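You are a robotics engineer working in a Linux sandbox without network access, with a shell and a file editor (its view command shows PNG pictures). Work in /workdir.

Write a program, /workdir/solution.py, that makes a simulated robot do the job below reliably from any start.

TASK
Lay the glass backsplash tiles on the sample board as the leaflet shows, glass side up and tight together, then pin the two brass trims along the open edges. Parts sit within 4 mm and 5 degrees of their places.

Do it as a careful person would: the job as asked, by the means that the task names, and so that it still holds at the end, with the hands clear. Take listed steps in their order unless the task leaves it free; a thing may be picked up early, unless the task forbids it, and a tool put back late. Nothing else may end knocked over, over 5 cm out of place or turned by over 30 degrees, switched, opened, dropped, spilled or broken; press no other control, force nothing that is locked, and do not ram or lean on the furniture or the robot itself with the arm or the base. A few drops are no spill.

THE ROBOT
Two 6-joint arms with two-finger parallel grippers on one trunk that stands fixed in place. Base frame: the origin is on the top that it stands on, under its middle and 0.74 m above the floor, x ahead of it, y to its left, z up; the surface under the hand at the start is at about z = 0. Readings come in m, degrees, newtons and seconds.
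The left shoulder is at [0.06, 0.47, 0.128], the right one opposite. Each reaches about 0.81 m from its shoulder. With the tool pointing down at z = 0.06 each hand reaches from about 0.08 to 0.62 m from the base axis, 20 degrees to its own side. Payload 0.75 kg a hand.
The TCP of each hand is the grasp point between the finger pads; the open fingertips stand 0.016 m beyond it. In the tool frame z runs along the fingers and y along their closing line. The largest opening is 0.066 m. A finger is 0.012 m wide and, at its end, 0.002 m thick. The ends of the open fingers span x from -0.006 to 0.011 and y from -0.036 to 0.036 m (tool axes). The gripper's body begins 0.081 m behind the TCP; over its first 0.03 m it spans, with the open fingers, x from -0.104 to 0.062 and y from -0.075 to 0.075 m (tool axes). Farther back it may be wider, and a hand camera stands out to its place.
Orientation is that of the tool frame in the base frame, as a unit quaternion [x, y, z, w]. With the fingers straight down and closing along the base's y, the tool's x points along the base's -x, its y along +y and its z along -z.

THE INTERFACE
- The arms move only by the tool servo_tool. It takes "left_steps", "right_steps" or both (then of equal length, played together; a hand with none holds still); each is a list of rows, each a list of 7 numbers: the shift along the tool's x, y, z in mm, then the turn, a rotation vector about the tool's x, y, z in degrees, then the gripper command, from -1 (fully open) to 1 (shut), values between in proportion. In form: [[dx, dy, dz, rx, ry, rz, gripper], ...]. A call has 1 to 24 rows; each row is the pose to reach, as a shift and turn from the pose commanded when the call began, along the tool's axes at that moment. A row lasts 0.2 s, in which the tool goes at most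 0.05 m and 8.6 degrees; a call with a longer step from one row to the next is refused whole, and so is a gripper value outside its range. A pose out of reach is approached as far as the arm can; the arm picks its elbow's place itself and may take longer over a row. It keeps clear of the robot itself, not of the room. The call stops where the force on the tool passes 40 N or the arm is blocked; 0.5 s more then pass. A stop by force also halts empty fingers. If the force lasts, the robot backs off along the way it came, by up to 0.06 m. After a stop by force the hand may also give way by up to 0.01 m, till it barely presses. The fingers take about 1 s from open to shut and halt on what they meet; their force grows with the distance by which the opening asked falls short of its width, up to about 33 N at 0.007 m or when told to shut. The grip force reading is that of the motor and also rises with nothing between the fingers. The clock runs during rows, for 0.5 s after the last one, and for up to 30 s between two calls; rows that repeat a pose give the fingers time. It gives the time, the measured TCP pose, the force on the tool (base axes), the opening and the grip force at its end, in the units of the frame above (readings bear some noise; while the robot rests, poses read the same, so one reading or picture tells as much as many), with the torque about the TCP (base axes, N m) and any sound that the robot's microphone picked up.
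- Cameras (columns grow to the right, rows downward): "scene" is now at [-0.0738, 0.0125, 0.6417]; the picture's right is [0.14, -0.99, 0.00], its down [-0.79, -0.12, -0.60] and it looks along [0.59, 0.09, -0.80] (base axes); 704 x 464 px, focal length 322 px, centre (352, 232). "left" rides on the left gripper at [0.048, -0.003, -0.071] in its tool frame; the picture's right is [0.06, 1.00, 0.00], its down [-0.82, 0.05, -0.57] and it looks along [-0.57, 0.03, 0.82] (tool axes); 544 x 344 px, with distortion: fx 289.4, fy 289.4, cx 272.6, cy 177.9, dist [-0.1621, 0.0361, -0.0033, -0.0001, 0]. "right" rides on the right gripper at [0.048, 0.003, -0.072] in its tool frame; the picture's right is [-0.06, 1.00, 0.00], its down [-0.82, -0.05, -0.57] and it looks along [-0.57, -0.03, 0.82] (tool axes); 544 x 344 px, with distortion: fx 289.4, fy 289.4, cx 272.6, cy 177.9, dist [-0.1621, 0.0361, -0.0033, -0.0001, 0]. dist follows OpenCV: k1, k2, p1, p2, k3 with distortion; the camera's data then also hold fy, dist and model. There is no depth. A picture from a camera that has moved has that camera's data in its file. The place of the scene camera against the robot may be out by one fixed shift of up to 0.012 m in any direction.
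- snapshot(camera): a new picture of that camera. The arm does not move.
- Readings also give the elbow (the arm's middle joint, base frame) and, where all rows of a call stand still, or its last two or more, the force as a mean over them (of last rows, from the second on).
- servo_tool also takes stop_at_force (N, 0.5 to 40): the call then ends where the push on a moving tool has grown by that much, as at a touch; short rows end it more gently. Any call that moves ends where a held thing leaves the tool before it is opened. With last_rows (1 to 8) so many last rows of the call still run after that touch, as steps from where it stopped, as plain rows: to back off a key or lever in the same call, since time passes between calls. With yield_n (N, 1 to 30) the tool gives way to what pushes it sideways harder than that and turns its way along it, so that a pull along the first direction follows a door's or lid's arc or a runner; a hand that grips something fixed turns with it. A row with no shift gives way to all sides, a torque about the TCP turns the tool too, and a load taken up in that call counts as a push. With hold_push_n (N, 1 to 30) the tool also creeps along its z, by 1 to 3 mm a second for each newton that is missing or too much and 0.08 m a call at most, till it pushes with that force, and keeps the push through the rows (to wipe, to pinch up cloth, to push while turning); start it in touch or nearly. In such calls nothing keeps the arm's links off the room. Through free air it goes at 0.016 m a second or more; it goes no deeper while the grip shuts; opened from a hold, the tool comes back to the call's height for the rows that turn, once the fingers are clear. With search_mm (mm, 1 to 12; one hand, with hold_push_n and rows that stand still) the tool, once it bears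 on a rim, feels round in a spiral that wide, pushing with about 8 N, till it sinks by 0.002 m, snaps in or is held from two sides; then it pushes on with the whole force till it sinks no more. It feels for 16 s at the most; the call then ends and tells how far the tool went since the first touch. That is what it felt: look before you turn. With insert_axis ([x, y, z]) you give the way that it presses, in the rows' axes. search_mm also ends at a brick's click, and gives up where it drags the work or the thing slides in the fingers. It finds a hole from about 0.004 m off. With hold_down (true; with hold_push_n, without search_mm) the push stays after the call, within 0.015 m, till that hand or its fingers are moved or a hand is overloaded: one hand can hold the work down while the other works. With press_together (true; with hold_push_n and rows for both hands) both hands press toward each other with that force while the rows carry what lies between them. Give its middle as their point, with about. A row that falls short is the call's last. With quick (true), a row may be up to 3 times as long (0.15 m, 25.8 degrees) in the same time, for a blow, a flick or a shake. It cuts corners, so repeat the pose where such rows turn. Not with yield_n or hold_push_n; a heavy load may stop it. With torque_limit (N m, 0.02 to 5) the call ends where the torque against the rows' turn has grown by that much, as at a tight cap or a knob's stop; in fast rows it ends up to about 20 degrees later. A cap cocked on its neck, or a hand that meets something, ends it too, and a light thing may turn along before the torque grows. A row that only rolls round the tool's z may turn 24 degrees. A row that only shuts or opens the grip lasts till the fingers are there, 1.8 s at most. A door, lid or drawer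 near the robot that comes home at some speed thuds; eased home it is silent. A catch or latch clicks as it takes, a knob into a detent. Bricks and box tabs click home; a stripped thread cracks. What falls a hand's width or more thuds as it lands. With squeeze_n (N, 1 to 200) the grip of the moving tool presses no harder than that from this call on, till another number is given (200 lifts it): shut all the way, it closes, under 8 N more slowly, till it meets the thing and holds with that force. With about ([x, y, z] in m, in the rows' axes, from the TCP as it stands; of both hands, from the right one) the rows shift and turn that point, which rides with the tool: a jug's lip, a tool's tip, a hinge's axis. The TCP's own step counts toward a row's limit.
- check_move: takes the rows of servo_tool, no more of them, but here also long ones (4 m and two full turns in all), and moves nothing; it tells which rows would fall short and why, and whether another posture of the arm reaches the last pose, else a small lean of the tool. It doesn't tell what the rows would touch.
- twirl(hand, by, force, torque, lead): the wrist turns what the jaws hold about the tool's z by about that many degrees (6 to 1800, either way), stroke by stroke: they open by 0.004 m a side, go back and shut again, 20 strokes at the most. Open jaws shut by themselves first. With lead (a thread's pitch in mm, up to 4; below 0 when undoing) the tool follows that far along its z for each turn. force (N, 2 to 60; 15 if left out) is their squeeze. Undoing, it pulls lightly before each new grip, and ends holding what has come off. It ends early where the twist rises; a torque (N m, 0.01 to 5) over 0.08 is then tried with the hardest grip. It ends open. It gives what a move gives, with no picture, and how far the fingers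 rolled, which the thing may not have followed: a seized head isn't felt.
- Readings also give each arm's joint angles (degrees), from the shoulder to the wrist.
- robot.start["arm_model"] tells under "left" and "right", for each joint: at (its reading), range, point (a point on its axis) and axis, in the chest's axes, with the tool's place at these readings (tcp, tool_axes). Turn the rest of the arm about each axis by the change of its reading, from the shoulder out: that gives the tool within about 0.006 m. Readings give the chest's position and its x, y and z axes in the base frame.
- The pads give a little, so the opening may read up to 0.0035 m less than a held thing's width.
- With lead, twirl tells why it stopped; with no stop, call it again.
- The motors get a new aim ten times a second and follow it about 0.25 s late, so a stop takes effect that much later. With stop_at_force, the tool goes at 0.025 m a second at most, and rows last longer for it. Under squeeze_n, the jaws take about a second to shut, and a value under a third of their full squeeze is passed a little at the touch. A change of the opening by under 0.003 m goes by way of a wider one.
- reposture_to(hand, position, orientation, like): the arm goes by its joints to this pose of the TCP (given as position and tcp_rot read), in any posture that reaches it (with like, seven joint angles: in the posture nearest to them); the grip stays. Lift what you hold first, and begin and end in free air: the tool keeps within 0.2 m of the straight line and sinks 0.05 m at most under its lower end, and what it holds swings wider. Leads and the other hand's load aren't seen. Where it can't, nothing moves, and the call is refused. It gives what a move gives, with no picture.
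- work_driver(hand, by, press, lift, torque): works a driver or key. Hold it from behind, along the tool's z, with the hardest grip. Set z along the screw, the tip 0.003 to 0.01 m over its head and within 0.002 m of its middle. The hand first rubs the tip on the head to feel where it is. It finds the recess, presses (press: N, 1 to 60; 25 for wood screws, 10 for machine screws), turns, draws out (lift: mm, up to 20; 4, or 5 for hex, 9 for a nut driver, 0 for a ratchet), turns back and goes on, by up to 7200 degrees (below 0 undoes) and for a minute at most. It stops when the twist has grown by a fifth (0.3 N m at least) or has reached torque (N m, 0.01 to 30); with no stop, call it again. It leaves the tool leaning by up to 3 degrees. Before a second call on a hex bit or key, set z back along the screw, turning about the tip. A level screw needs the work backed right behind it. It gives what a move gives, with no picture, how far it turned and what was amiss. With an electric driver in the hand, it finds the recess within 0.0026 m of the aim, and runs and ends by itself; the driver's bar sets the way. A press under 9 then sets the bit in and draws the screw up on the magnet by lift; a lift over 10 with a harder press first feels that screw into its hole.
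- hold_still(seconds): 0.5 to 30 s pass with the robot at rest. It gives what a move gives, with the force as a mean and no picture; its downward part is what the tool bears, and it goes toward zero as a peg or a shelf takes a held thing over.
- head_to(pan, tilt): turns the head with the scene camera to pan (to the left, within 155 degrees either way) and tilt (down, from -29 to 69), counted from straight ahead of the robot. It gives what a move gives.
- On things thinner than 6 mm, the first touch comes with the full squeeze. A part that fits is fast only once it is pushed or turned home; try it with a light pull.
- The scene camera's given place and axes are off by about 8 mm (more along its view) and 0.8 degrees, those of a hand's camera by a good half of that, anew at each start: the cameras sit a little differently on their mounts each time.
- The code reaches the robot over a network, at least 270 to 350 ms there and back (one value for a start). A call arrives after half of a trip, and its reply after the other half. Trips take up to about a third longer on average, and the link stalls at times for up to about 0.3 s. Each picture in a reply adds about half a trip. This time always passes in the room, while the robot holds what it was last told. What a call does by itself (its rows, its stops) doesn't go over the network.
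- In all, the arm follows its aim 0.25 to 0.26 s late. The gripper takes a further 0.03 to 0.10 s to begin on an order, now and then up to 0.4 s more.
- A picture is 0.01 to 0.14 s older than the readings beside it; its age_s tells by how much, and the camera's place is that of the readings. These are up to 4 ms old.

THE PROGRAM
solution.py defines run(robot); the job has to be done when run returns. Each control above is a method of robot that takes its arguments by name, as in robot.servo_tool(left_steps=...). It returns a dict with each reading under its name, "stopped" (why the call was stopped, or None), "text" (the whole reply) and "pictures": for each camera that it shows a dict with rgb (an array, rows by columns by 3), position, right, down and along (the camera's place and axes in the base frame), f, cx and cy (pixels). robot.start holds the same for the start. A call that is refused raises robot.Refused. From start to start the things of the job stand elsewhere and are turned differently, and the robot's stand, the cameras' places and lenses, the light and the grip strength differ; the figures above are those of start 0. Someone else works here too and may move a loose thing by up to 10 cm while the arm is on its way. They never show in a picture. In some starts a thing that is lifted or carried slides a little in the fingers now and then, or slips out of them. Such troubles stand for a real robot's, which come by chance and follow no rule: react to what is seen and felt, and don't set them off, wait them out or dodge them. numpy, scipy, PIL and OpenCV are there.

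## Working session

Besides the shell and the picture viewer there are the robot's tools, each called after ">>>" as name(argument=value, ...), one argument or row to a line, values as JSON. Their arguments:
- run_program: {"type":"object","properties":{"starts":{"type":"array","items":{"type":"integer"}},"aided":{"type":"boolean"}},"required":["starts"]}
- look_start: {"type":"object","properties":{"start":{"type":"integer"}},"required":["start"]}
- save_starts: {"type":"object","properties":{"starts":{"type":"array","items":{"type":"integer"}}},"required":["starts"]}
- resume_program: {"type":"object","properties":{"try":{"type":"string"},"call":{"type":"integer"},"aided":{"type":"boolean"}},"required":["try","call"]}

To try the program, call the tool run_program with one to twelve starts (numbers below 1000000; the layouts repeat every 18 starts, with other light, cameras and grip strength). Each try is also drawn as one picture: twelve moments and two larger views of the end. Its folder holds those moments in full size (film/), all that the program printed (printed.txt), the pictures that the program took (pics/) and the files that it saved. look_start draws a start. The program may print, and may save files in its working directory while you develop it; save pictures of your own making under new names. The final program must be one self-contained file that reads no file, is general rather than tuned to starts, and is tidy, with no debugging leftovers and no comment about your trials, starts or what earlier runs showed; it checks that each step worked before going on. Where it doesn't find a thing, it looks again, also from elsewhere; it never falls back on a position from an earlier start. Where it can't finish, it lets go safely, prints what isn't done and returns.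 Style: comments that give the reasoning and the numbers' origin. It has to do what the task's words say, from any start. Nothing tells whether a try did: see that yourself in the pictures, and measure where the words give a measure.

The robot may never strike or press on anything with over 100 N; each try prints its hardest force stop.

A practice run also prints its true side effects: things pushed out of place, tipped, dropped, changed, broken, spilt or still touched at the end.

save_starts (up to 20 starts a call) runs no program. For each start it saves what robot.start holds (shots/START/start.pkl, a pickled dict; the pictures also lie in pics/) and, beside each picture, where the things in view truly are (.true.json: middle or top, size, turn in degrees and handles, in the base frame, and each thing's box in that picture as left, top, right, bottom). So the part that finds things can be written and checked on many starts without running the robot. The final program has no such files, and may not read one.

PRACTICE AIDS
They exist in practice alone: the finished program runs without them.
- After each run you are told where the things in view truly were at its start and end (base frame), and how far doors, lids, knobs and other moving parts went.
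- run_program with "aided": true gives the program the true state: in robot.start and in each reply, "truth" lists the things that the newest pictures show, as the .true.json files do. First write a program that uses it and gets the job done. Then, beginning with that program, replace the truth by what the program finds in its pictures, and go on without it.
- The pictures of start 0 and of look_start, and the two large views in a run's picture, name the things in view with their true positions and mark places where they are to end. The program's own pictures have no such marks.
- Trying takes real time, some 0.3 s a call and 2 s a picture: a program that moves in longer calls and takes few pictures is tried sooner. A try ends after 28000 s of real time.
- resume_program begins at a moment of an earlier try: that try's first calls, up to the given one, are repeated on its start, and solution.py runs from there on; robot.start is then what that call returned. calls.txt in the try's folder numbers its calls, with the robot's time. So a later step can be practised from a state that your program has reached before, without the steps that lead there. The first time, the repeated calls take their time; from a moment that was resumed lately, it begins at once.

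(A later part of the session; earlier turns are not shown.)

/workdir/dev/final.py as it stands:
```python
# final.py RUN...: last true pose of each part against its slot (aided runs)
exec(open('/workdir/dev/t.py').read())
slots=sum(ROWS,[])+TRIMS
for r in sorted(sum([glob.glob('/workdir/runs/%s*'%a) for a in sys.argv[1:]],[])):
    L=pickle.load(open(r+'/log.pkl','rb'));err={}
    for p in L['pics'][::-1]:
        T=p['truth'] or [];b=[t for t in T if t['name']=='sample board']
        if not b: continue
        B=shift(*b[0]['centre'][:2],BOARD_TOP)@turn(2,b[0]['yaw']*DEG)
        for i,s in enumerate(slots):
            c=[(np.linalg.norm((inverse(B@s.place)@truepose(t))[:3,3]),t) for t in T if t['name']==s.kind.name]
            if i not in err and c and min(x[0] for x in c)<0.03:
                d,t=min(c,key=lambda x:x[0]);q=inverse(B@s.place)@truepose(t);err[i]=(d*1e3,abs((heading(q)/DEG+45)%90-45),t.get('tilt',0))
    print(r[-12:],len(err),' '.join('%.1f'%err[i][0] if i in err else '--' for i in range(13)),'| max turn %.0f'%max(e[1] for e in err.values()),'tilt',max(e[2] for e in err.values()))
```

```bash
cd /workdir; cat src/p1_geometry.py; cat src/debug.py; cat dev/t.py; cat dev/x_drop.py; timeout 100 python3 dev/final.py 035
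```

```text
"""Lays the glass tiles on the sample board as the leaflet shows, then pins the two brass trims.

The arms read their poses several degrees off, so the hands work by their own cameras:
 1. Views of the board calibrate each arm, and a survey finds the parts on the trays.
 2. Before each grip and each placing, a known shape is fitted to the edges in a close picture.
 3. Contact does the last millimetres. A tile is set down just short of its place and pushed
    against its neighbours; a trim is slid till its pins drop into their holes, then pressed.
 4. Each part is inspected where it lies before the next one is fetched. One that has
    slipped or been moved is searched for, and turned over or dragged clear if need be.
"""
import contextlib
import functools
import itertools
import math
import re
from collections import Counter, namedtuple

import cv2
import numpy as np
from scipy.spatial.transform import Rotation

MM = 0.001
DEG = math.pi / 180


# ---------------------------------------------------------------------------
# Poses: 4 x 4 matrices in metres
# ---------------------------------------------------------------------------

def shift(x=0.0, y=0.0, z=0.0):
    pose = np.eye(4)
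    pose[:3, 3] = x, y, z
    return pose


def turn(axis, angle):
    """A turn about x (0), y (1) or z (2)."""
    i, j = (axis + 1) % 3, (axis + 2) % 3
    pose = np.eye(4)
    pose[i, i] = pose[j, j] = math.cos(angle)
    pose[j, i] = math.sin(angle)
    pose[i, j] = -pose[j, i]
    return pose


def inverse(pose):
    back = np.eye(4)
    back[:3, :3] = pose[:3, :3].T
    back[:3, 3] = -pose[:3, :3].T @ pose[:3, 3]
    return back


def apply(pose, points):
    return np.asarray(points) @ pose[:3, :3].T + pose[:3, 3]


def to_pose(step):
    """The pose of a step, which is a shift followed by a rotation vector."""
    pose = shift(*step[:3])
    pose[:3, :3] = Rotation.from_rotvec(step[3:]).as_matrix()
    return pose


def to_step(pose):
    return np.r_[pose[:3, 3], Rotation.from_matrix(pose[:3, :3]).as_rotvec()]


def frame(axes, origin):
    """A pose from rounded axes (as columns), made exactly square."""
    u, _, v = np.linalg.svd(axes)
    pose = shift(*origin)
    pose[:3, :3] = u @ v
    return pose


def adjoint(pose):
    """Carries a small step from the axes of a pose to those of its parent."""
    axes = pose[:3, :3]
    return np.block([[axes, np.cross(pose[:3, 3], axes.T).T], [np.zeros((3, 3)), axes]])


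def spread(*sigmas):
    """The covariance of a step from (mm, degrees) or from six such figures."""
    sigmas = np.repeat(sigmas, 6 // len(sigmas))
    return np.diag((sigmas * np.repeat([MM, DEG], 3)) ** 2)


def heading(pose):
    return math.atan2(pose[1, 0], pose[0, 0])


def level(pose):
    """The same place and heading, without any tilt."""
    return shift(*pose[:3, 3]) @ turn(2, heading(pose))


def wrap(angle):
    return (angle + math.pi) % (2 * math.pi) - math.pi


def distance(a, b):
    return float(np.linalg.norm(a[:3, 3] - b[:3, 3]))


def ramp(value, zero, one):
    return np.clip((value - zero) / (one - zero), 0, 1)


# ---------------------------------------------------------------------------
# The things of the job. Sizes were measured in hand-camera pictures.
# ---------------------------------------------------------------------------

Box = namedtuple("Box", "low high colour")
Kind = namedtuple("Kind", "name size colour")


def box_mm(low, high, colour):
    return Box(np.array(low) * MM, np.array(high) * MM, colour)


def kind_mm(name, size, colour):
    return Kind(name, tuple(length * MM for length in size), colour)


# The board's frame lies in the middle of its top face, x to the right and y
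# upward as the leaflet draws it, with the fixed brass rails at left and top.
SLAB = box_mm((-155, -122.5, -20), (155, 122.5, 0), "grey")
RAILS = [box_mm((-147, -72.5, 0), (-135, 114.5, 14), "brass"),
         box_mm((-147, 102.5, 0), (127, 114.5, 14), "brass")]
CORNER = np.array([-135, 102.5]) * MM
BOARD_TOP = 20 * MM
HOLES = np.array([(-122, -79), (90, -79), (121.5, -60), (121.5, 77)]) * MM
HOLE_RADIUS = 3.15 * MM
TRAY = box_mm((-160, -120, -14), (160, 120, 0), "tray")

# A part's frame lies in its middle, x along it and z toward its show side.
GREEN = kind_mm("green tile", (100, 50, 8), "green")
GREEN_HALF = kind_mm("green half tile", (50, 50, 8), "green")
WHITE = kind_mm("white tile", (100, 50, 8), "white")
WHITE_HALF = kind_mm("white half tile", (50, 50, 8), "white")
TEAL = kind_mm("teal tile", (100, 50, 8), "teal")
TEAL_HALF = kind_mm("teal half tile", (50, 50, 8), "teal")
MOSAIC = kind_mm("blue mosaic strip", (125, 25, 8), "blue")
LONG_TRIM = kind_mm("long brass trim", (262, 12, 14), "brass")
SHORT_TRIM = kind_mm("short brass trim", (187, 12, 14), "brass")
PIN_LENGTH, PIN_FROM_END = 9 * MM, 25 * MM

TILE_KINDS = [GREEN, GREEN_HALF, WHITE, WHITE_HALF, TEAL, TEAL_HALF, MOSAIC]
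TRIM_KINDS = [SHORT_TRIM, LONG_TRIM]

# A kind of part and the pose on the board where one belongs.
Slot = namedtuple("Slot", "kind place")


def tile_rows(*rows):
    """Slots for rows of tiles from the top rail down, each from the left rail on."""
    slots, top = [], CORNER[1]
    for row in rows:
        # Pushed tight, each tile takes up half a millimetre less than its nominal size.
        lengths, width = np.array([kind.size[0] for kind in row]) - 0.5 * MM, row[0].size[1] - 0.5 * MM
        middles = CORNER[0] + np.cumsum(lengths) - lengths / 2
        slots.append([Slot(kind, shift(x, top - width / 2, kind.size[2] / 2)) for kind, x in zip(row, middles)])
        top -= width
    return slots


def trim_slot(kind, holes):
    x, y = holes[1] - holes[0]
    return Slot(kind, shift(*holes.mean(0), kind.size[2] / 2) @ turn(2, math.atan2(y, x)))


# Steps 2 to 5 of the leaflet lay one row each.
ROWS = tile_rows((GREEN, GREEN, GREEN_HALF), (MOSAIC, MOSAIC),
                 (WHITE_HALF, WHITE, WHITE), (GREEN, TEAL, TEAL_HALF))
# Step 6 pins both trims, in no given order. The short one goes first, for
# then each trim has a stop just beyond its +x end: the top rail, the short trim.
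TRIMS = [trim_slot(SHORT_TRIM, HOLES[2:]), trim_slot(LONG_TRIM, HOLES[:2])]


def part_box(kind):
    half = np.array(kind.size) / 2
    return Box(-half, half, kind.colour)


def slot_box(slot):
    corners = apply(slot.place, box_corners(part_box(slot.kind)))
    return Box(corners.min(0), corners.max(0), slot.kind.colour)


def pin_feet(kind):
    x = kind.size[0] / 2 - PIN_FROM_END
    return np.array([(sign * x, 0, -kind.size[2] / 2 - PIN_LENGTH) for sign in (-1, 1)])


def outline_points(length, width, spacing=12 * MM):
    """A grid of points over a rectangle in the plane z = 0."""
    x, y = (np.linspace(-side / 2, side / 2, math.ceil(side / spacing) + 1) for side in (length, width))
    return np.array([(a, b, 0) for a in x for b in y])


def box_corners(box):
    return np.array(list(itertools.product(*zip(box.low, box.high))))


def box_distance(box, points):
    """How far points lie outside a box; zero within it."""
    return np.linalg.norm(np.maximum(np.maximum(box.low - points, points - box.high), 0), axis=-1)


def same_looks(kind):
    """The turns about a part's z that leave it looking the same."""
    count = 4 if kind.size[0] == kind.size[1] else 2
    return [turn(2, 2 * math.pi * k / count) for k in range(count)]


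def face_up(pose):
    return pose[2, 2] > math.cos(45 * DEG)


def as_it_lies(kind, pose):
    """The roll about a part's length that brings z out of its uppermost face, and its kind with the sizes so rolled."""
    quarters = max(range(4), key=lambda count: (pose @ turn(0, count * math.pi / 2))[2, 2])
    length, width, thickness = kind.size
    return turn(0, quarters * math.pi / 2), kind._replace(size=(length, thickness, width)) if quarters % 2 else kind


# ---------------------------------------------------------------------------
# The arms. Link lengths are those of robot.start["arm_model"].
# ---------------------------------------------------------------------------

SIDES = {"left": -1, "right": 1}
UPPER_ARM, UPPER_ARM_BEND = math.hypot(0.06, 0.3), math.atan2(0.06, 0.3)
FOREARM, WRIST_TO_TCP = 0.3, 0.1997
# "The hand" here is the middle of the fingertips' edge, with the tool's axes.
TCP_TO_HAND = shift(4.3 * MM, 0, 16 * MM)
TIP_HALF_WIDTH = 4.9 * MM
FULL_GAP = 66 * MM
POINTING_DOWN = turn(1, math.pi)
# The joints' ranges less a margin. The elbow stays bent and the wrist folded,
# clear of the postures in which small moves of the hand swing the joints.
JOINT_LOW = np.array([-150, -90, 32, -150, 20, -168]) * DEG
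JOINT_HIGH = np.array([150, 66, 165, 150, 120, 168]) * DEG


def shoulder(side):
    return np.array([0.06, -0.47 * SIDES[side], 0.1281])


def arm_frames(side, joints):
    """The poses of the elbow, the wrist and the hand."""
    elbow = (shift(*shoulder(side)) @ turn(2, joints[0]) @ turn(1, joints[1])
             @ shift(0.06, 0, 0.3) @ turn(1, joints[2]))
    wrist = elbow @ shift(z=FOREARM) @ turn(2, joints[3]) @ turn(1, joints[4])
    return elbow, wrist, wrist @ turn(2, joints[5]) @ shift(z=WRIST_TO_TCP) @ TCP_TO_HAND


def forward(side, joints):
    return arm_frames(side, joints)[2]


def backward(side, hand):
    """The joints (elbow up) that put the hand at a pose; None out of reach."""
    x, y, z = apply(hand, -TCP_TO_HAND[:3, 3] - (0, 0, WRIST_TO_TCP)) - shoulder(side)
    out = math.hypot(x, y)
    cosine = (out * out + z * z - UPPER_ARM ** 2 - FOREARM ** 2) / (2 * UPPER_ARM * FOREARM)
    if abs(cosine) > 1:
        return None
    bend = math.acos(cosine)
    swing = math.atan2(y, x)
    lift = (math.atan2(out, z) - UPPER_ARM_BEND
            - math.atan2(FOREARM * math.sin(bend), UPPER_ARM + FOREARM * cosine))
    elbow = bend + UPPER_ARM_BEND
    rest = turn(1, -lift - elbow) @ turn(2, -swing) @ hand
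    return np.array([swing, lift, elbow, math.atan2(rest[1, 2], rest[0, 2]),
                     math.acos(max(-1.0, min(1.0, rest[2, 2]))), math.atan2(rest[2, 1], -rest[2, 0])])


def given_mount(side):
    """The camera's pose on the hand as the robot reports it."""
    s = SIDES[side]
    axes = [[-0.0598 * s, -0.8157, -0.5755], [0.9982, -0.049 * s, -0.0342 * s], [0, -0.5765, 0.8171]]
    return inverse(TCP_TO_HAND) @ frame(np.array(axes), (0.048, 0.003 * s, -0.0714))


# A finger in the hand's frame (mm), y counted outward from its inner tip.
# Three straight edges of its silhouette serve to find the camera's true mount.
FINGER_EDGES = np.array([[(4.9, -0.1, 0), (-4.9, -0.1, 0)],
                         [(-4.9, -0.1, 0), (-21.55, 4.56, -46)],
                         [(4.9, 1.82, 0), (14.1, 22.2, -46)]]) * MM
FINGER_OUTLINE = np.array([(-32, 7.5, -76), (-4.9, -0.1, 0), (4.9, -0.1, 0), (4.9, 1.8, 0),
                           (14.1, 22.2, -46), (17, 27, -58), (24, 29, -62), (26, 60, -62),
                           (-4, 80, -76)]) * MM
# The gripper's body as the task gives it, and the wrist behind it.
HAND_BODY = box_mm((-108, -75, -150), (66, 75, -72), None)
WRIST = box_mm((-40, -40, -250), (40, 40, -150), None)


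def on_finger(points, gap, sign):
    return (points + (0, gap / 2, 0)) * (1, sign, 1)




# ---- development hooks (not in the final program) ----
import pickle as _pk, time as _tm, traceback as _tb, os as _os, glob as _gl
LOG = dict(pics=[], fits=[], calls=[], notes=[], saves=[])
_U = np.array([1e3] * 3 + [1 / DEG] * 3)
np.set_printoptions(precision=1, suppress=True, linewidth=200)
_T = dict(t=0.0, n=0)
_FN = _tb.extract_stack()[-1].filename
def _where():
    return '>'.join(f.name for f in _tb.extract_stack()[:-2] if f.name[0] not in '_<' and f.name not in ('run', 'work', 'insist', 'call') and f.filename == _FN)
MAX_CALLS, MAX_CPU = 1500, 1000
class _Spy:
    def __init__(s, r): s._r = r; s.start = r.start; s.Refused = r.Refused
    def __getattr__(s, name):
        f = getattr(s._r, name)
        def call(**k):
            _T['own'] = _T.get('own', 0) + 1
            if _T['own'] > MAX_CALLS or _tm.process_time() > MAX_CPU: raise RuntimeError('watchdog')
            r = f(**k); _T['n'] += 1
            _T['t'] = r.get('time_s', _T['t'])
            if r.get('truth'): _T['truth'] = r['truth']
            LOG['calls'].append(dict(n=_T['n'], name=name, args=k, where=_where(), reply={a: b for a, b in r.items() if a not in ('pictures', 'truth')}))
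            if r.get('stopped'): note('[stopped: %s]' % r['stopped'][:160])
            return r
        return call
_pic0 = Arm.picture
def _pic(self):
    p = _pic0(self); p.index = len(LOG['pics'])
    d = dict(p.data); d['rgb'] = cv2.imencode('.png', d['rgb'])[1]
    j = _T.get('job')
    LOG['pics'].append(dict(data=d, mount=self.mount, hand=p.hand, gap=p.gap, side=self.side, n=_T['n'], t=_T['t'], where=_where(), offsets=self.offsets.copy(), cast=self.cast, truth=_T.get('truth'),
        laid=len(j.laid) if j else 0, board=j and j.board and j.board.pose, hold=self.load and self.load.hold))
    return p
Arm.picture = _pic
_fit0 = fit_shape
def fit_shape(picture, shape, guess, covariance, covers=()):
    f = _fit0(picture, shape, guess, covariance, covers)
    try: px = Outline(picture, shape, f.pose, covers).pixels.astype(np.float16)
    except Exception: px = np.zeros((0, 2))
    LOG['fits'].append(dict(pic=getattr(picture, 'index', -1), where=_where(), guess=guess, prior=covariance, fit=tuple(f), px=px, camera=picture.camera,
        boxes=[tuple(b) for b in shape.boxes], plain=[tuple(b) for b in shape.plain], edges=[tuple(e) for e in shape.fixed_edges], covers=[(tuple(b), p) for b, p in covers]))
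    return f
def note(*a):
    LOG['notes'].append('%d t=%.0f p%d ' % (_T['n'], _T['t'], len(LOG['pics']) - 1) + ' '.join(str(x) for x in a))
_print = print
def print(*a, **k): note('PRINT', *a); _print('t=%.0f' % _T['t'], *[str(x)[:170] for x in a], **k)
def _wrap(cls, name, after):
    f = getattr(cls, name, None)
    if f is None: return
    def _w(self, *a, **k):
        r = f(self, *a, **k)
        try: x = after(self, r, *a, **k)
        except Exception as e: x = ('hook failed', e)
        if x is not None: note(name, *x)
        return r
    _w.__name__ = name; setattr(cls, name, _w)
def _stock(j): return [' | '.join('%s%s %s' % (p.kind.name[:11], '' if p.rank[0] else '?', np.round(p.pose[:3, 3] * 1e3).astype(int)) for p in j.loose)]
def _plain(j):
    return dict(arms=[dict(offsets=a.offsets, mount=a.mount, cast=a.cast, command=a.command, command_known=a.command_known, opening=a.opening,
                           load=a.load and dict(kind=a.load.kind.name, hold=a.load.hold, width=a.load.width)) for a in j.arms], leaflet=j.room.leaflet, wall=j.room.left_wall, parked=set(j.parked),
                board=dict(j.board.__dict__), laid=[i for i, s in enumerate(sum(ROWS, []) + TRIMS) if any(s is o for o in j.laid)],
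                loose=[{**p.__dict__, 'kind': p.kind.name, 'votes': dict(p.votes)} for p in j.loose], n=_T['n'], t=_T['t'])
def _save(j, tag):
    LOG['saves'].append({**_plain(j), 'tag': tag}); return ['SAVE', tag]
def _restore(j, s):
    K = {k.name: k for k in TILE_KINDS + TRIM_KINDS}
    for a, d in zip(j.arms, s['arms']):
        a.__dict__.update(d)
        if d['load']:
            a.load = Load.__new__(Load); a.load.__dict__.update(d['load']); a.load.kind = K[d['load']['kind']]
            a.load.part = Part(a.load.kind, a.hand @ a.load.hold, LEFT_OVER); a.load.taken_at = a.hand; a.load.part.votes = {a.load.kind.colour: 1.0}
    j.room.leaflet, j.parked = s['leaflet'], set(s['parked']); j.room.left_wall = s.get('wall', 0.63); j.board = Thing(None, None); j.board.__dict__.update(s['board'])
    j.laid = [(sum(ROWS, []) + TRIMS)[i] for i in s['laid']]
    for d in s['loose']:
        p = Part(K[d['kind']], d['pose'], d['covariance']); p.__dict__.update({**d, 'kind': p.kind}); j.loose.append(p)
    _T['n'], _T['t'] = s['n'], s['t']
_wrap(Job, 'calibrate', lambda j, r: [np.r_[j.arms[0].offsets, j.arms[1].offsets] / DEG, to_step(j.board.pose) * _U])
_wrap(Job, 'survey', lambda j, r: ['wall %.3f' % j.room.left_wall] + _stock(j))
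def _astray(j, kind, place):
    A = [p for p in j.loose if p.astray and p.kind == kind]; T = [t for q in LOG['pics'][-4:] for t in q['truth'] or [] if t['name'] == kind.name]
    out = [kind.name, np.round(place * 1e3), '->']
    for p in A:
        t = min(T, key=lambda t: math.dist(t['centre'], p.pose[:3, 3]), default=None)
        out += [np.round(p.pose[:3, 3] * 1e3), 'tilt %.0f' % (math.acos(np.clip(p.pose[2, 2], -1, 1)) / DEG), '' if p.rank[0] else '?', t and 'TRUE %s tilt %s' % (np.round(np.array(t['centre']) * 1e3), t['tilt'])]
    return out
_wrap(Job, 'look_for', lambda j, r, *a: _astray(j, *a))
_wrap(Job, 'locate_board', lambda j, r: [to_step(j.board.pose) * _U])
_wrap(Job, 'follow_board', lambda j, r, *a: None if r else ['FAILED'])
_wrap(Load, 'follow', lambda l, r, *a: None if r else ['in hand FAILED'])
_wrap(Job, 'pick', lambda j, r, a, p, g: [r, a.side, p.kind.name, np.round(p.pose[:3, 3] * 1e3), 'lean %.0f gap %.1f' % (math.atan2(g[0, 2], -g[2, 2]) / DEG, a.gap * 1e3)])
_wrap(Job, 'lower', lambda j, r, a, p: [to_step(inverse(p) @ inverse(j.board.pose) @ a.hand @ a.load.hold) * _U])
_wrap(Job, 'set_down', lambda j, r, a, p: [to_step(p) * _U])
_wrap(Job, 'push', lambda j, r, s, d, g: [s.kind.name, d, g * 1e3])
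_wrap(Job, 'slide_in', lambda j, r, s: [s.kind.name] if r else None)
_wrap(Job, 'inspect', lambda j, r, s, *a: [s.kind.name, None if r is None else r * _U])
_wrap(Job, 'examine', lambda j, r, g: [g.kind.name[:5], np.round(g.pose[:3, 3] * 1e3), '->', *['%s %s up %.0f' % (p.kind.name[:5], to_step(level(p.pose)) * _U, p.pose[2, 2]) for p in j.loose if p.kind in TRIM_KINDS and p.examined]])
_se0 = Job.seat_errors
def _se(j, s):
    for e in _se0(j, s):
        note('seat_error', s.kind.name[:5], '%.1f' % (e * 1e3), _truth(j, s)); yield e
Job.seat_errors = _se
_wrap(Job, 'drag', lambda j, r, a, p, h, o: [a.side, p.kind.name, np.round(p.pose[:3, 3] * 1e3), 'by', np.round(o * 1e3)])
_wrap(Job, 'find_tumbled', lambda j, r, k, *a: [k.name, r and (np.round(r.pose[:3, 3] * 1e3), 'tilt %.0f' % (math.acos(np.clip(r.pose[2, 2], -1, 1)) / DEG))])
_wrap(Job, 'press', lambda j, r, s: [])
_wrap(Job, 'turn_over', lambda j, r, s: _save(j, 'turned'))
_signs0 = pin_signs
def pin_signs(*a):
    r = _signs0(*a); note('pin signs', r); return r
_plan0 = plan_handover
def plan_handover(*a):
    h = _plan0(*a)
    if h.giver: note('handover %.1f' % h.cost, h.giver.side, np.arcsin([h.first[0, 2], h.second[0, 2]]) / DEG, h.meeting[:3, 3] * 1e3, h.giver.solve(h.meeting @ h.first) / DEG, h.taker.solve(h.meeting @ h.second) / DEG)
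    return h
_wrap(Job, 'insist', lambda j, r, step, *a: _save(j, step.__name__ + ' ' + (getattr(a[0], 'kind', a[0]).name if a else '')))
_init0 = Job.__init__
def _init(self, robot):
    _init0(self, robot); _T['job'] = self
    if robot.start.get('time_s', 0) > 5:
        # resumed: take the state that an earlier try saved at this very moment
        for f in sorted(_gl.glob('/workdir/runs/*/saves.pkl'), reverse=True):
            for s in _pk.load(open(f, 'rb'))[::-1]:
                if abs(s['t'] - robot.start['time_s']) < 0.04 * s['t'] + 5 and np.allclose(s['at'], robot.start['left_position'] + robot.start['right_position'], atol=0.0025):
                    _restore(self, s); self.calibrate = self.survey = lambda: None; _print('restored', f, s['tag']); return
        raise RuntimeError('no saved state at %s' % robot.start['time_s'])
Job.__init__ = _init
_save0 = _save
def _save(j, tag):
    r = _save0(j, tag); c = [c['reply'] for c in LOG['calls'] if 'left_position' in c['reply']]
    if c: LOG['saves'][-1]['at'] = list(c[-1]['left_position']) + list(c[-1]['right_position'])
    else: LOG['saves'].pop()
    return r
_run = run
def run(robot):
    try: _run(_Spy(robot))
    except Exception: _print(_tb.format_exc()[-1200:])
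    finally:
        _print('calls', _T['n'], 'pics', len(LOG['pics']), 'sim s', _T['t'], 'cpu', round(_tm.process_time()))
        _pk.dump(LOG, open('log.pkl', 'wb')); _pk.dump(LOG['saves'], open('saves.pkl', 'wb')); open('notes.txt', 'w').write('\n'.join(LOG['notes']) + '\n')
_play0 = Arm.play
def _play(self, rows, **o):
    before = self.joints - self.offsets; r = _play0(self, rows, **o)
    q = [backward(self.side, p @ TCP_TO_HAND) for p, _ in rows]
    LOG.setdefault('plays', []).append(dict(n=_T['n'], side=self.side, where=_where(), before=before, rows=q, after=self.joints - self.offsets, stopped=r, load=bool(self.load), command=self.command, reading=self.reading))
    return r
_play.__name__ = '_play'; Arm.play = _play
def _truth(j, slot):
    T = {t['name']: t for t in _T.get('truth', [])}
    t, b = T.get(slot.kind.name), T.get('sample board')
    if not t or not b: return ''
    B = shift(*b['centre'][:2], BOARD_TOP) @ turn(2, b['yaw'] * DEG)
    r = inverse(B @ slot.place) @ shift(*t['centre']) @ turn(2, t['yaw'] * DEG)
    return 'TRUE %s z%.0f y%.0f t%s B%s' % (r[:2, 3] * 1e3, t['centre'][2] * 1e3 - 23, (heading(r) / DEG + 90) % 180 - 90, t['tilt'], [round(v * 1e3) for v in b['centre'][:2]])
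# common test imports: the real sources + loaders
import glob,pickle,json,time,sys,os
for f in sorted(glob.glob('/workdir/src/p?_*.py')): exec(compile(open(f).read(),f,'exec'))
sys.path.insert(0,'/workdir/dev')
from view import sheet
np.set_printoptions(precision=2,suppress=True,linewidth=200)
U=np.array([1e3]*3+[1/DEG]*3)
def old(run):
    L=pickle.load(open(f'/workdir/runs/{run}/log.pkl','rb'));out=[];last=L[0];th={};hist=[]
    for d in L:
        if 'left_position' in d: last=d;hist.append(d)
        for t in d.get('truth',[]) or []:
            key=t['name']
            if key.endswith('tile') or 'strip' in key: key=key+str(t['centre'])
            th[key]=t
        for c,p in d.get('pictures',{}).items():
            if c!='scene': out.append(dict(h=c,p=p,r=last,th=dict(th),tag=d['tag'],hist=list(hist[-6:])))
    return out
def readhand(h,p): return frame(np.array([p['right'],p['down'],p['along']]).T,p['position'])@inverse(given_mount(h))
def upim(pic,s=1):
    im=np.ascontiguousarray(pic.data['rgb'][::-1,::-1,::-1]);return cv2.resize(im,None,fx=s,fy=s,interpolation=cv2.INTER_CUBIC) if s!=1 else im
def dots(im,pic,shape,pose,col=(0,0,255),s=1,covers=()):
    o=Outline(pic,shape,pose,covers)
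    for u in o.pixels: cv2.circle(im,tuple(np.round(((pic.size-1-u+.5)*s-.5)*16).astype(int)),12 if s==1 else 20,col,-1,cv2.LINE_AA,4)
    return im
def classim(pic):
    cols=dict(grey=(128,128,128),wood=(40,80,130),tray=(110,70,30),green=(0,255,0),teal=(200,200,0),blue=(255,0,0),white=(255,255,255),yellow=(0,230,255))
    im=sum(pic.colours[k][...,None]*np.array(c) for k,c in cols.items())*pic.free[...,None]
    return np.ascontiguousarray(np.clip(im,0,255).astype(np.uint8)[::-1,::-1])
def truepose(t,z=None): return shift(*t['centre'][:2],t['centre'][2] if z is None else z)@turn(2,t['yaw']*DEG)
def findmount(h,p,gap):
    mount=given_mount(h);pic=Picture(p,mount,np.eye(4),gap);pic.free[4:-4,4:-4]=1
    cov=adjoint(mount)@spread(4,4,5.5,.3,.3,.3)@adjoint(mount).T
    f=fit_shape(pic,finger_shape(gap),np.eye(4),cov);return inverse(f.pose)@mount,f
def newlog(run): return pickle.load(open(sorted(glob.glob('/workdir/runs/*'+run))[-1]+'/log.pkl','rb'))
def getpic(L,i,cast=None):
    p=L['pics'][i];d=dict(p['data']);d['rgb']=cv2.imdecode(d['rgb'],1);pic=Picture(d,p['mount'],p['hand'],p['gap'],p.get('cast') if cast is None else cast);pic.index=i;return pic
def bundle(items,build,p0,names,iters=4,prior=3.0):
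    "items: [pic,pose,covers]; build(params mm)->Shape with a fixed edge layout"
    p=np.array(p0,float)
    for it in range(iters):
        A=np.eye(len(p))/prior**2;b=-(p-p0)/prior**2;rs=[]
        for item in items:
            pic,pose,covers=item;sh=build(p);f=fit_shape(pic,sh,pose,spread(2,1),covers);item[1]=f.pose
            if f.support<.7: continue
            o=Outline(pic,sh,f.pose,covers);st,off=o.strengths(4);best=(st*np.exp(-.5*(off/1.5)**2)).argmax(1);i=np.arange(len(best));st,miss=st[i,best],off[i,best]
            w=st/(1+(miss/.7)**2)**2/.35**2*np.minimum(1,4/np.bincount(o.which)[o.which]);J=[]
            for k in range(len(p)):
                q=p.copy();q[k]+=.002;o2=Outline(pic,build(q),f.pose,covers)
                J.append(np.sum((o2.pixels-o.pixels)*o.outward,1)/.002 if len(o2.pixels)==len(o.pixels) else 0*miss)
            J=np.array(J).T;J[np.abs(J)>20]=0;J=np.c_[J,np.ones(len(J))][:,:len(p)];S=o.slopes;N=np.linalg.inv(S.T@(S*w[:,None])+np.linalg.inv(spread(5,2)));K=J.T@(S*w[:,None])
            A+=J.T@(J*w[:,None])-K@N@K.T;b+=J.T@(w*miss)-K@N@(S.T@(w*miss));rs.append(f.support)
        p+=np.linalg.solve(A,b);print(it,len(rs),'support %.3f'%np.mean(rs))
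    print(' '.join('%s=%.2f(%.2f)'%x for x in zip(names,p,np.sqrt(np.diag(np.linalg.inv(A))))));return p
# stress test: drops parts on the way, to see how they land and whether the job recovers
MAX_CALLS, MAX_CPU = 1400, 900
_D = dict(rng=None, done=set(), p=0.85, force=False, n=0)
_play1 = Arm.play
def _dplay(self, rows, **o):
    j = _T['job']; w = _where() + '>' + _tb.extract_stack()[-2].name
    if _D['rng'] is None: _D['rng'] = np.random.default_rng(int(abs(self.robot.start['left_position'][0]) * 1e5 + abs(self.robot.start['right_position'][1]) * 1e4))
    rng = _D['rng']
    if self.load and self.holding and '>go' in w and 'put_aside' not in w and 'turn_over' not in w and len(rows) > 7 and (_D['force'] or len(j.laid) not in _D['done']):
        _D['done'].add(len(j.laid))
        if _D['force'] or rng.random() < _D['p']:
            k = int(rng.integers(1, len(rows) - 3)); wide = min(self.load.width + 0.016, FULL_GAP)
            _play1(self, rows[:k] + [(p, wide) for p, _ in rows[k:k + 3]] + [(rows[k + 2][0], wide)] * 2, **o)
            self.command, self.command_known = self.reading, False
            _D['n'] += 1; note('DROP', self.load.kind.name, 'row %d of %d' % (k, len(rows)), np.round(self.hand[:3, 3] * 1e3))
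            LOG.setdefault('drops', []).append(dict(kind=self.load.kind.name, pic=len(LOG['pics']), hand=self.hand, laid=len(j.laid)))
            return 'stopped: the held thing left the tool (test)'
    return _play1(self, rows, **o)
_dplay.__name__ = '_play'; Arm.play = _dplay
_search0 = Bench.search
def _search(self, enough, rounds=SEARCH_POINTS): return _search0(self, enough, rounds[:1])
Bench.search = _search
_print1 = print
def print(*a, **k):
    if '(test)' not in str(a[0]): _print1(*a, **k)
    if 'was found' in str(a[0]):
        _D['nf'] = _D.get('nf', 0) + 1
        if _D['nf'] >= 2: raise OutOfTime('test: not found')
_work0 = Job.work
def _work(self):
    try: return _work0(self)
    except (Trouble, OutOfTime) as t: _print1('FAILED after %d drops, %d laid: %s' % (_D['n'], len(self.laid), t))
    _D['force'] = True; _D['nf'] = -99
    for slot in [s for s in self.open_slots()][1:]:
        parts = [p for p in self.stock(slot.kind) if not p.astray]
        if not parts: continue
        try:
            self.empty_hands(); part = parts[0]
            G = grips(self.room, self.arms, part.kind, part.pose, obstacles=self.obstacles(part))
            if not G: continue
            g = min(G, key=lambda g: G[g][0]); arm, part.pose = self.arm(g.side), G[g][1]
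            if not self.pick(arm, part, grip_pose(part.kind, g.lean, g.along)): continue
            goal = arm.hand.copy(); goal[:2, 3] += 0.85 * (apply(self.board.pose, slot.place[:3, 3]) - goal[:3, 3])[:2]
            try: self.go(arm, goal)
            except Trouble: pass
            for m in self.empty_hands(): self.look_for(*m)
        except Trouble as t: note('phase 2 trouble', t)
Job.work = _work
s/035_start0 8 0.5 0.8 0.8 0.2 0.1 0.4 0.8 0.2 -- -- -- -- -- | max turn 0 tilt 0
s/035_start1 13 0.2 1.0 1.1 0.1 0.1 0.6 0.9 0.2 0.9 1.4 0.9 4.0 4.1 | max turn 0 tilt 0
/035_start10 13 0.8 0.9 0.3 0.8 0.8 1.1 0.3 0.4 1.7 0.7 1.4 4.2 4.0 | max turn 1 tilt 0
/035_start12 13 0.8 0.7 0.4 0.8 1.2 0.5 0.5 1.3 0.4 1.4 1.2 4.1 4.0 | max turn 0 tilt 0
/035_start13 13 0.6 0.2 0.8 0.8 0.2 0.4 0.4 0.5 1.4 0.7 1.2 4.0 4.0 | max turn 0 tilt 0
/035_start16 13 0.7 0.9 1.2 0.3 1.1 0.2 0.6 1.3 0.1 0.7 2.2 4.2 4.2 | max turn 0 tilt 0
/035_start22 13 0.6 1.5 1.4 0.6 1.2 0.7 0.7 0.9 0.5 0.8 1.4 4.1 4.1 | max turn 0 tilt 0
s/035_start3 13 0.6 0.9 1.1 0.6 1.2 0.1 0.4 1.1 1.4 1.4 2.1 4.1 4.1 | max turn 0 tilt 0
s/035_start5 13 0.6 1.3 1.2 0.7 1.8 0.2 1.0 1.4 0.4 1.5 2.0 4.1 4.2 | max turn 0 tilt 0
s/035_start6 13 0.4 0.3 0.4 0.9 0.7 0.8 0.5 0.2 0.6 0.4 0.6 4.2 4.0 | max turn 0 tilt 180
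s/035_start7 13 0.8 0.1 0.6 0.8 1.0 0.8 0.2 0.5 0.5 0.2 0.4 4.1 4.1 | max turn 0 tilt 0
s/035_start8 13 1.1 0.8 0.8 0.8 1.1 1.1 0.8 0.8 1.5 0.4 0.4 4.1 4.1 | max turn 0 tilt 0
```

```bash
cd /workdir; cat dev/final.py; tail -25 runs/035_start6/notes.txt | cut -c1-220; grep -n "180" runs/035_start6/notes.txt | cut -c1-200 | head; sed -n 250,400p src/p5_plan.py; sed -n 1,140p src/p7_job.py
```

```text
# final.py RUN...: last true pose of each part against its slot (aided runs)
exec(open('/workdir/dev/t.py').read())
slots=sum(ROWS,[])+TRIMS
for r in sorted(sum([glob.glob('/workdir/runs/%s*'%a) for a in sys.argv[1:]],[])):
    L=pickle.load(open(r+'/log.pkl','rb'));err={}
    for p in L['pics'][::-1]:
        T=p['truth'] or [];b=[t for t in T if t['name']=='sample board']
        if not b: continue
        B=shift(*b[0]['centre'][:2],BOARD_TOP)@turn(2,b[0]['yaw']*DEG)
        for i,s in enumerate(slots):
            c=[(np.linalg.norm((inverse(B@s.place)@truepose(t))[:3,3]),t) for t in T if t['name']==s.kind.name]
            if i not in err and c and min(x[0] for x in c)<0.03:
                d,t=min(c,key=lambda x:x[0]);q=inverse(B@s.place)@truepose(t);err[i]=(d*1e3,abs((heading(q)/DEG+45)%90-45),t.get('tilt',0))
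    print(r[-12:],len(err),' '.join('%.1f'%err[i][0] if i in err else '--' for i in range(13)),'| max turn %.0f'%max(e[1] for e in err.values()),'tilt',max(e[2] for e in err.values()))
661 t=1528 p185 handover 2.5 right [ 16. -16.] [310.1  71.1 230. ] [ 86.7  42.9  61.2 -87.6  81.4 -27.7] [-48.5  12.8  72.4 -22.6  79.4  22.8]
668 t=1542 p187 pick True right short brass trim [328. -73.   9.] lean 90 gap 13.3
682 t=1576 p191 lower [-1.6  1.6 -0.2 -0.   0.2 -0.1]
683 t=1579 p191 set_down [ -60. -105.   16.    0.    0.  180.]
683 t=1579 p191 turn_over SAVE turned
685 t=1583 p192 pin signs [10.3  1.9  8.1]
685 t=1583 p192 examine short [313. -31.  35.] -> short [313.  -30.6  36.2   0.    0.  173.6] up 1
692 t=1596 p194 pick True left short brass trim [316. -32.  41.] lean -23 gap 10.8
697 t=1612 p195 lower [-1.3 -1.5  3.1 -0.2  0.9  0.1]
712 t=1643 p197 pin signs [ 3.7  4.5 20.9]
712 t=1643 p197 seat_error short 2.1 TRUE [1.2 0.8] z0 y0 t0 B[379, 70]
717 t=1656 p198 press
719 t=1660 p199 pin signs [ 3.9 30.4 34.1]
719 t=1660 p199 seat_error short 2.1 TRUE [1.2 0.8] z0 y0 t0 B[379, 70]
719 t=1660 p199 insist SAVE pin short brass trim
722 t=1669 p200 pin signs [3.6 0.4 1.5]
722 t=1669 p200 examine long  [ 399. -462.   14.] -> long  [ 386.6 -456.9   22.6    0.     0.   145.2] up 1
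729 t=1683 p202 pick True right long brass trim [ 384. -455.   23.] lean 16 gap 11.4
733 t=1693 p203 lower [ 1.9  1.3  1.3 -0.1 -0.8  0.3]
749 t=1726 p205 pin signs [0.5 2.  0.7]
749 t=1726 p205 seat_error long  1.1 TRUE [ 0.2 -0.1] z0 y0 t0 B[379, 70]
754 t=1739 p206 press
756 t=1743 p207 pin signs [0.7 1.8 1.5]
756 t=1743 p207 seat_error long  0.7 TRUE [ 0.2 -0.1] z0 y0 t0 B[379, 70]
756 t=1743 p207 insist SAVE pin long brass trim
33:180 t=400 p57 inspect green half tile [ 0.3 -1.   0.2  0.   0.   0.3]
34:180 t=400 p57 insist SAVE tile green half tile
66:328 t=753 p98 look_for white half tile [286. 100.  63.] -> [299. 257.  17.] tilt 6  TRUE [298. 267.   4.] tilt 180
136:646 t=1498 p180 pin signs [3.3 0.6 0.5]
137:646 t=1498 p180 examine short [ 358. -341.   29.] -> short [ 353.4 -341.    31.6    0.     0.     1.4] up 1
147:683 t=1579 p191 set_down [ -60. -105.   16.    0.    0.  180.]
        cost = room.strain(giver, hand, above(hand)) + CRAMPED[finger_play(obstacles, kind, part.pose, first)]
        if cost < math.inf:
            # The second grip lies on the part's other half, and keeps the grippers' bodies apart.
            matches = [index for index, second in enumerate(seconds) if first[:2, 3] @ second[:2, 3] < -SHARED_GRIP ** 2 / 2
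                       and box_distance(HAND_BODY, apply(inverse(first) @ second, body)).min() > 5 * MM]
            lifts.append((cost + 3 * (roll[:3, 2] @ first[:3, 0]) ** 2, giver, first, matches))
    least = min((lift[0] for lift in lifts), default=0)

    def strain(arm, hand):
        joints = arm.solve(hand)
        if joints is None:
            return math.inf
        # A hand that isn't pointing down may bring its body or its wrist near the table.
        bulk = apply(hand, np.r_[box_corners(HAND_BODY), box_corners(WRIST)])
        return (room.strain(arm, hand, hand @ shift(z=-HOVER)) + room.intrusion(bulk) / (8 * MM)
                + 20 * ramp(bulk[:, 2].min(), 0.09, 0.04) + 0.2 * joints[3] ** 2 + ((joints[4] - 65 * DEG) / (45 * DEG)) ** 4)

    best = Handover(math.inf, *[None] * 5)
    # Few poses suit both arms, and which ones depends on how the part lies: so draw many between the arms.
    for _ in range(4000):
        if best.cost < least + 2.6:  # the meeting's height alone costs 1
            break
        meeting = shift(*rng.uniform((0.22, -0.12, 0.2), (0.42, 0.12, 0.33)))
        meeting[:3, :3] = Rotation.from_quat(rng.normal(size=4)).as_matrix()
        place_cost = room.intrusion(apply(meeting, box_corners(part_box(kind)))) / (4 * MM) + 5 * meeting[2, 3]
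        for cost, giver, first, matches in lifts:
            if cost + place_cost < best.cost and (cost := cost + place_cost + strain(giver, meeting @ first)) < best.cost:
                taker = arms[arms[0] is giver]
                for second in (seconds[index] for index in matches):
                    total = cost + strain(taker, meeting @ second) + 3 * second[2, 0] ** 2
                    if total < best.cost:
                        best = Handover(total, giver, first, taker, second, meeting)
    return best


def resting_places(kind, laid):
    """Flat places on the board to set a part down for the other hand, as (cost, pose)."""
    boxes = [SLAB] + RAILS + [slot_box(slot) for slot in laid]
    low, high = (np.array([getattr(box, end) for box in boxes]) for end in ("low", "high"))

    def heights(points, grown):
        inside = np.all((points[:, None, :2] >= low[:, :2] - grown) & (points[:, None, :2] <= high[:, :2] + grown), 2)
        return np.where(inside, high[:, 2], -1).max(1)

    length, width, thickness = kind.size
    # A trim stands on its pins, which have to miss all joints and holes.
    feet, legs, margin = outline_points(0.8 * length, 0.8 * width), 0.0, 0.1 * MM
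    if kind in TRIM_KINDS:
        feet, legs, margin = pin_feet(kind), PIN_LENGTH, 7 * MM
    # The part itself, and the room that the open fingers need.
    needed = np.r_[outline_points(length, width), outline_points(12 * MM, width + 26 * MM)]
    for x, y, angle in itertools.product(np.arange(-140, 141, 20) * MM, np.arange(-105, 106, 15) * MM, np.arange(0, 180, 30) * DEG):
        pose = shift(x, y) @ turn(2, angle)
        points = apply(pose, feet)
        under = np.r_[heights(points, margin), heights(points, -margin if legs else margin)]
        if under.min() < max(under.max(), 0) or np.linalg.norm(points[:, None, :2] - HOLES, axis=2).min() < 1.5 * margin:
            continue
        if heights(apply(pose, needed), 8 * MM).max() <= under[0] + 0.75 * legs:
            # Fingers may disturb laid tiles, so the bare board is better.
            yield (2.0 if under[0] > 0 else 0.0), shift(z=under[0] + legs + thickness / 2) @ pose


# A finger's near and far edge from its tip up, in the hand's frame.
FINGER_SIDES = np.r_[np.linspace((4.9, 0, 0), (14.1, 0, -46), 24), np.linspace((-4.9, 0, 0), (-21.5, 0, -46), 24)] * MM
PUSH_HEIGHT, PUSH_RUN_UP = 2 * MM, 9 * MM


def pushing_poses(direction):
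    """Ways for both fingertips to touch a tile's edge at the origin from behind a direction, as (cost, hand).

    Two fingertips side by side push a tile square, where one would let it jam askew.
    """
    for sign, lean in itertools.product((1, -1), LEANS):
        hand = hand_pose(0, 0, 0, math.atan2(sign * direction[1], sign * direction[0]), lean)
        points = apply(hand, FINGER_SIDES)
        points[:, 2] += (raised := PUSH_HEIGHT - points[:, 2].min())
        ahead = (points[points[:, 2] < 8 * MM] @ direction).max()
        # Fingers that hang over the tile press it down more than they push it.
        overhang = (points[points[:, 2] < 20 * MM] @ direction).max() - ahead
        # Facing the tile, the camera sees the rails behind it.
        cost = (lean / (35 * DEG)) ** 2 + 2 * ramp(overhang, 5 * MM, 10 * MM) + 0.5 * (sign < 0)
        yield cost, shift(*(-ahead * direction + (0, 0, raised))) @ hand


# ---------------------------------------------------------------------------
# Handling parts
# ---------------------------------------------------------------------------

RELAY_COST = 4.0
DRAG_FORCE = 3.0  # the robot adds some newtons for friction; a tile follows the fingertips from about 4 N on


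class Missing(Trouble):
    """A part isn't where it was taken to be."""

    def __init__(self, kind, place):
        super().__init__(f"the {kind.name} is no longer at {np.round(place, 3)}")
        self.kind, self.place = kind, place


class Handler(Bench):
    """Picks parts up and gets them into the hand that can reach their place."""

    def arm(self, side):
        return self.arms[list(SIDES).index(side)]

    def grips_at(self, kind, place):
        return grips(self.room, self.arms, kind, self.board.pose @ place, crosswise=False)

    def relay(self, kind, first, last):
        """The best place to set a part down for another grip: cost, first grip and pose on the board."""
        best = math.inf, None, None
        among = [grip for each in (first, last) for grip in sorted(each, key=lambda grip: each[grip][0])[:8]]
        for extra, place in resting_places(kind, self.laid):
            middle = grips(self.room, self.arms, kind, self.board.pose @ place, among=among)
            cost, grip = cheapest(first, middle)
            cost += RELAY_COST + extra + cheapest(middle, last)[0]
            if cost < best[0]:
                best = cost, grip, inverse(self.board.pose) @ middle[grip][1]
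        return best

    def fetch(self, kind, place):
        """Gets a part in hand for a place on the board. Returns the arm and that place, turned to suit the grip."""
        for _ in range(8):
            self.find(kind)
            # A part that has gone astray may lie on others or in the way, so it goes first.
            parts = [part for part in self.stock(kind) if part.astray][:1] or self.stock(kind)
            if not parts:
                raise Trouble(f"no {kind.name} was found")
            if parts[0].astray and self.make_room(parts[0]):
                continue
            if not face_up(parts[0].pose):
                self.turn_over(parts[0])
                continue
            choices = [(part, grips(self.room, self.arms, kind, part.pose, raised=part.raised, obstacles=self.obstacles(part))) for part in parts]
            last = self.grips_at(kind, place)
            plans = [(*cheapest(first, last), None, part, first) for part, first in choices]
            if min(plan[0] for plan in plans) > RELAY_COST + 2:
                plans += [(*self.relay(kind, first, last), part, first) for part, first in choices if first]
            cost, grip, resting, part, first = min(plans, key=lambda plan: plan[0])
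            if cost == math.inf:
                self.loose.remove(part)
                raise Trouble(f"no hand can bring the {kind.name} to its place")
            arm, part.pose = self.arm(grip.side), first[grip][1]
            hand = part.pose @ grip_pose(kind, grip.lean, grip.along)
            if self.pick(arm, part, inverse(part.pose) @ (self.room.eased(arm, hand) if part.raised else hand)):
                if resting is None:
                    return arm, inverse(self.board.pose) @ last[grip][1]
                self.set_down(arm, resting)
        raise Trouble(f"the {kind.name} didn't get into the right hand")

    def make_room(self, part):
        """Drags a part aside with the fingertips, if that is worth it for a better grip. Returns whether it did."""
        roll, kind = as_it_lies(part.kind, part.pose)
        pose, obstacles = part.pose @ roll, self.obstacles(part)
        here = grips(self.room, self.arms, kind, pose, obstacles=obstacles)
        limit = cheapest({grip: here[grip] for grip in here if abs(grip.along) < 30 * MM})[0]
        offsets = [each for each in drags(self.room, self.arms, kind, pose, obstacles) if each[0] < limit] if limit > 2.5 else []
        for _, offset in sorted(offsets, key=lambda each: each[0])[:3]:
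            ways = self.room.ranked([Way(extra + self.effort(arm, hand), arm, [hand, shift(*offset) @ hand], None)
                                     for arm in self.arms for extra, hand in touching_poses(kind, pose)], 1)
            if ways:
                self.drag(ways[0].arm, part, ways[0].hands[0], offset)
                return True
        return False

    def drag(self, arm, part, hand, offset):
        """Sets the fingertips on a part and draws it by an offset, then looks where it has got to."""
        before = part.pose[:3, 3]
        self.room.drags.append((before, offset / np.linalg.norm(offset)))
        with self.room.wary(hand):
            if not part.follow(self.look(arm, above(hand)), part_shape(part.kind), PART_SLACK):
                raise Missing(part.kind, before)
            hand = shift(*part.pose[:3, 3] - before) @ hand
            # A part that lies askew may be a centimetre higher than it looks.
            arm.move(2 * MM, hand @ shift(z=-18 * MM), pressing=True)
            # The arm trails by 7 mm. On a leaning part the fingertips have to sink with its slope, or they lose their hold.
            roll, lying = as_it_lies(part.kind, part.pose)
            way, normal = offset * (1 + 7 * MM / np.linalg.norm(offset)), (part.pose @ roll)[:3, 2]
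            lowest = apply(part.pose, box_corners(part_box(part.kind)))[:, 2].min() + lying.size[2]
            arm.wipe((*way[:2], max(-way @ normal / normal[2], lowest - hand[2, 3])), DRAG_FORCE)
        arm.move((above(arm.hand), CAREFUL_STEP))
        self.loose.remove(part)
        self.look_for(part.kind, before + 0.7 * offset)

    def turn_over(self, part):
        """Passes a part from hand to hand, and sets it on the board the right way up."""
        cost, giver, first, taker, second, meeting = plan_handover(self.room, self.arms, part, self.obstacles(part))
        if cost == math.inf:
            raise Trouble(f"the hands can't turn the {part.kind.name} over")
        if not self.pick(giver, part, first):
            return
        self.go(giver, meeting @ inverse(giver.load.hold))
        giver.load.follow(giver.picture())
        # Each hand is unsure of its place by some millimetres, so the second one goes by its own pictures.
        held = Part(part.kind, giver.hand @ giver.load.hold, spread(4, 1.5))
        openings = {giver: giver.load.width + FINGER_PLAYS[0], taker: part.kind.size[1] + FINGER_PLAYS[0]}
        taker.opening = openings[taker]
        try:
            for back in (60 * MM, 20 * MM):
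                self.go(taker, held.pose @ shift(z=back) @ second, alone=False)
                if not held.follow(taker.picture(), part_shape(part.kind), PART_SLACK):
                    raise Trouble(f"the {taker.side} hand doesn't see the {part.kind.name} held out to it")
            taker.move((held.pose @ second, CAREFUL_STEP))
            taker.reach(held.pose @ second, 2 * MM)
            hand = taker.hand
            taker.move(0.0, pressing=True)
            taker.load = Load(held, hand)
            if not taker.holding:
                taker.load = None
                raise Trouble(f"the {taker.side} hand missed the {part.kind.name}")
            giver.load = None
        finally:
            empty = taker if giver.load else giver
            empty.move(openings[empty], (empty.hand @ shift(z=-HOVER), CAREFUL_STEP))
        self.put_aside(taker)

    def pick(self, arm, part, grip):
        """Takes a part up. False, with nothing touched, if a close look calls for another plan."""
        with self.room.wary(part.pose @ grip):
            play = self.size_up(arm, part, grip)
            if play is None:
                return False
            # A last look from just over the part takes out the error that the way down has brought.
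```

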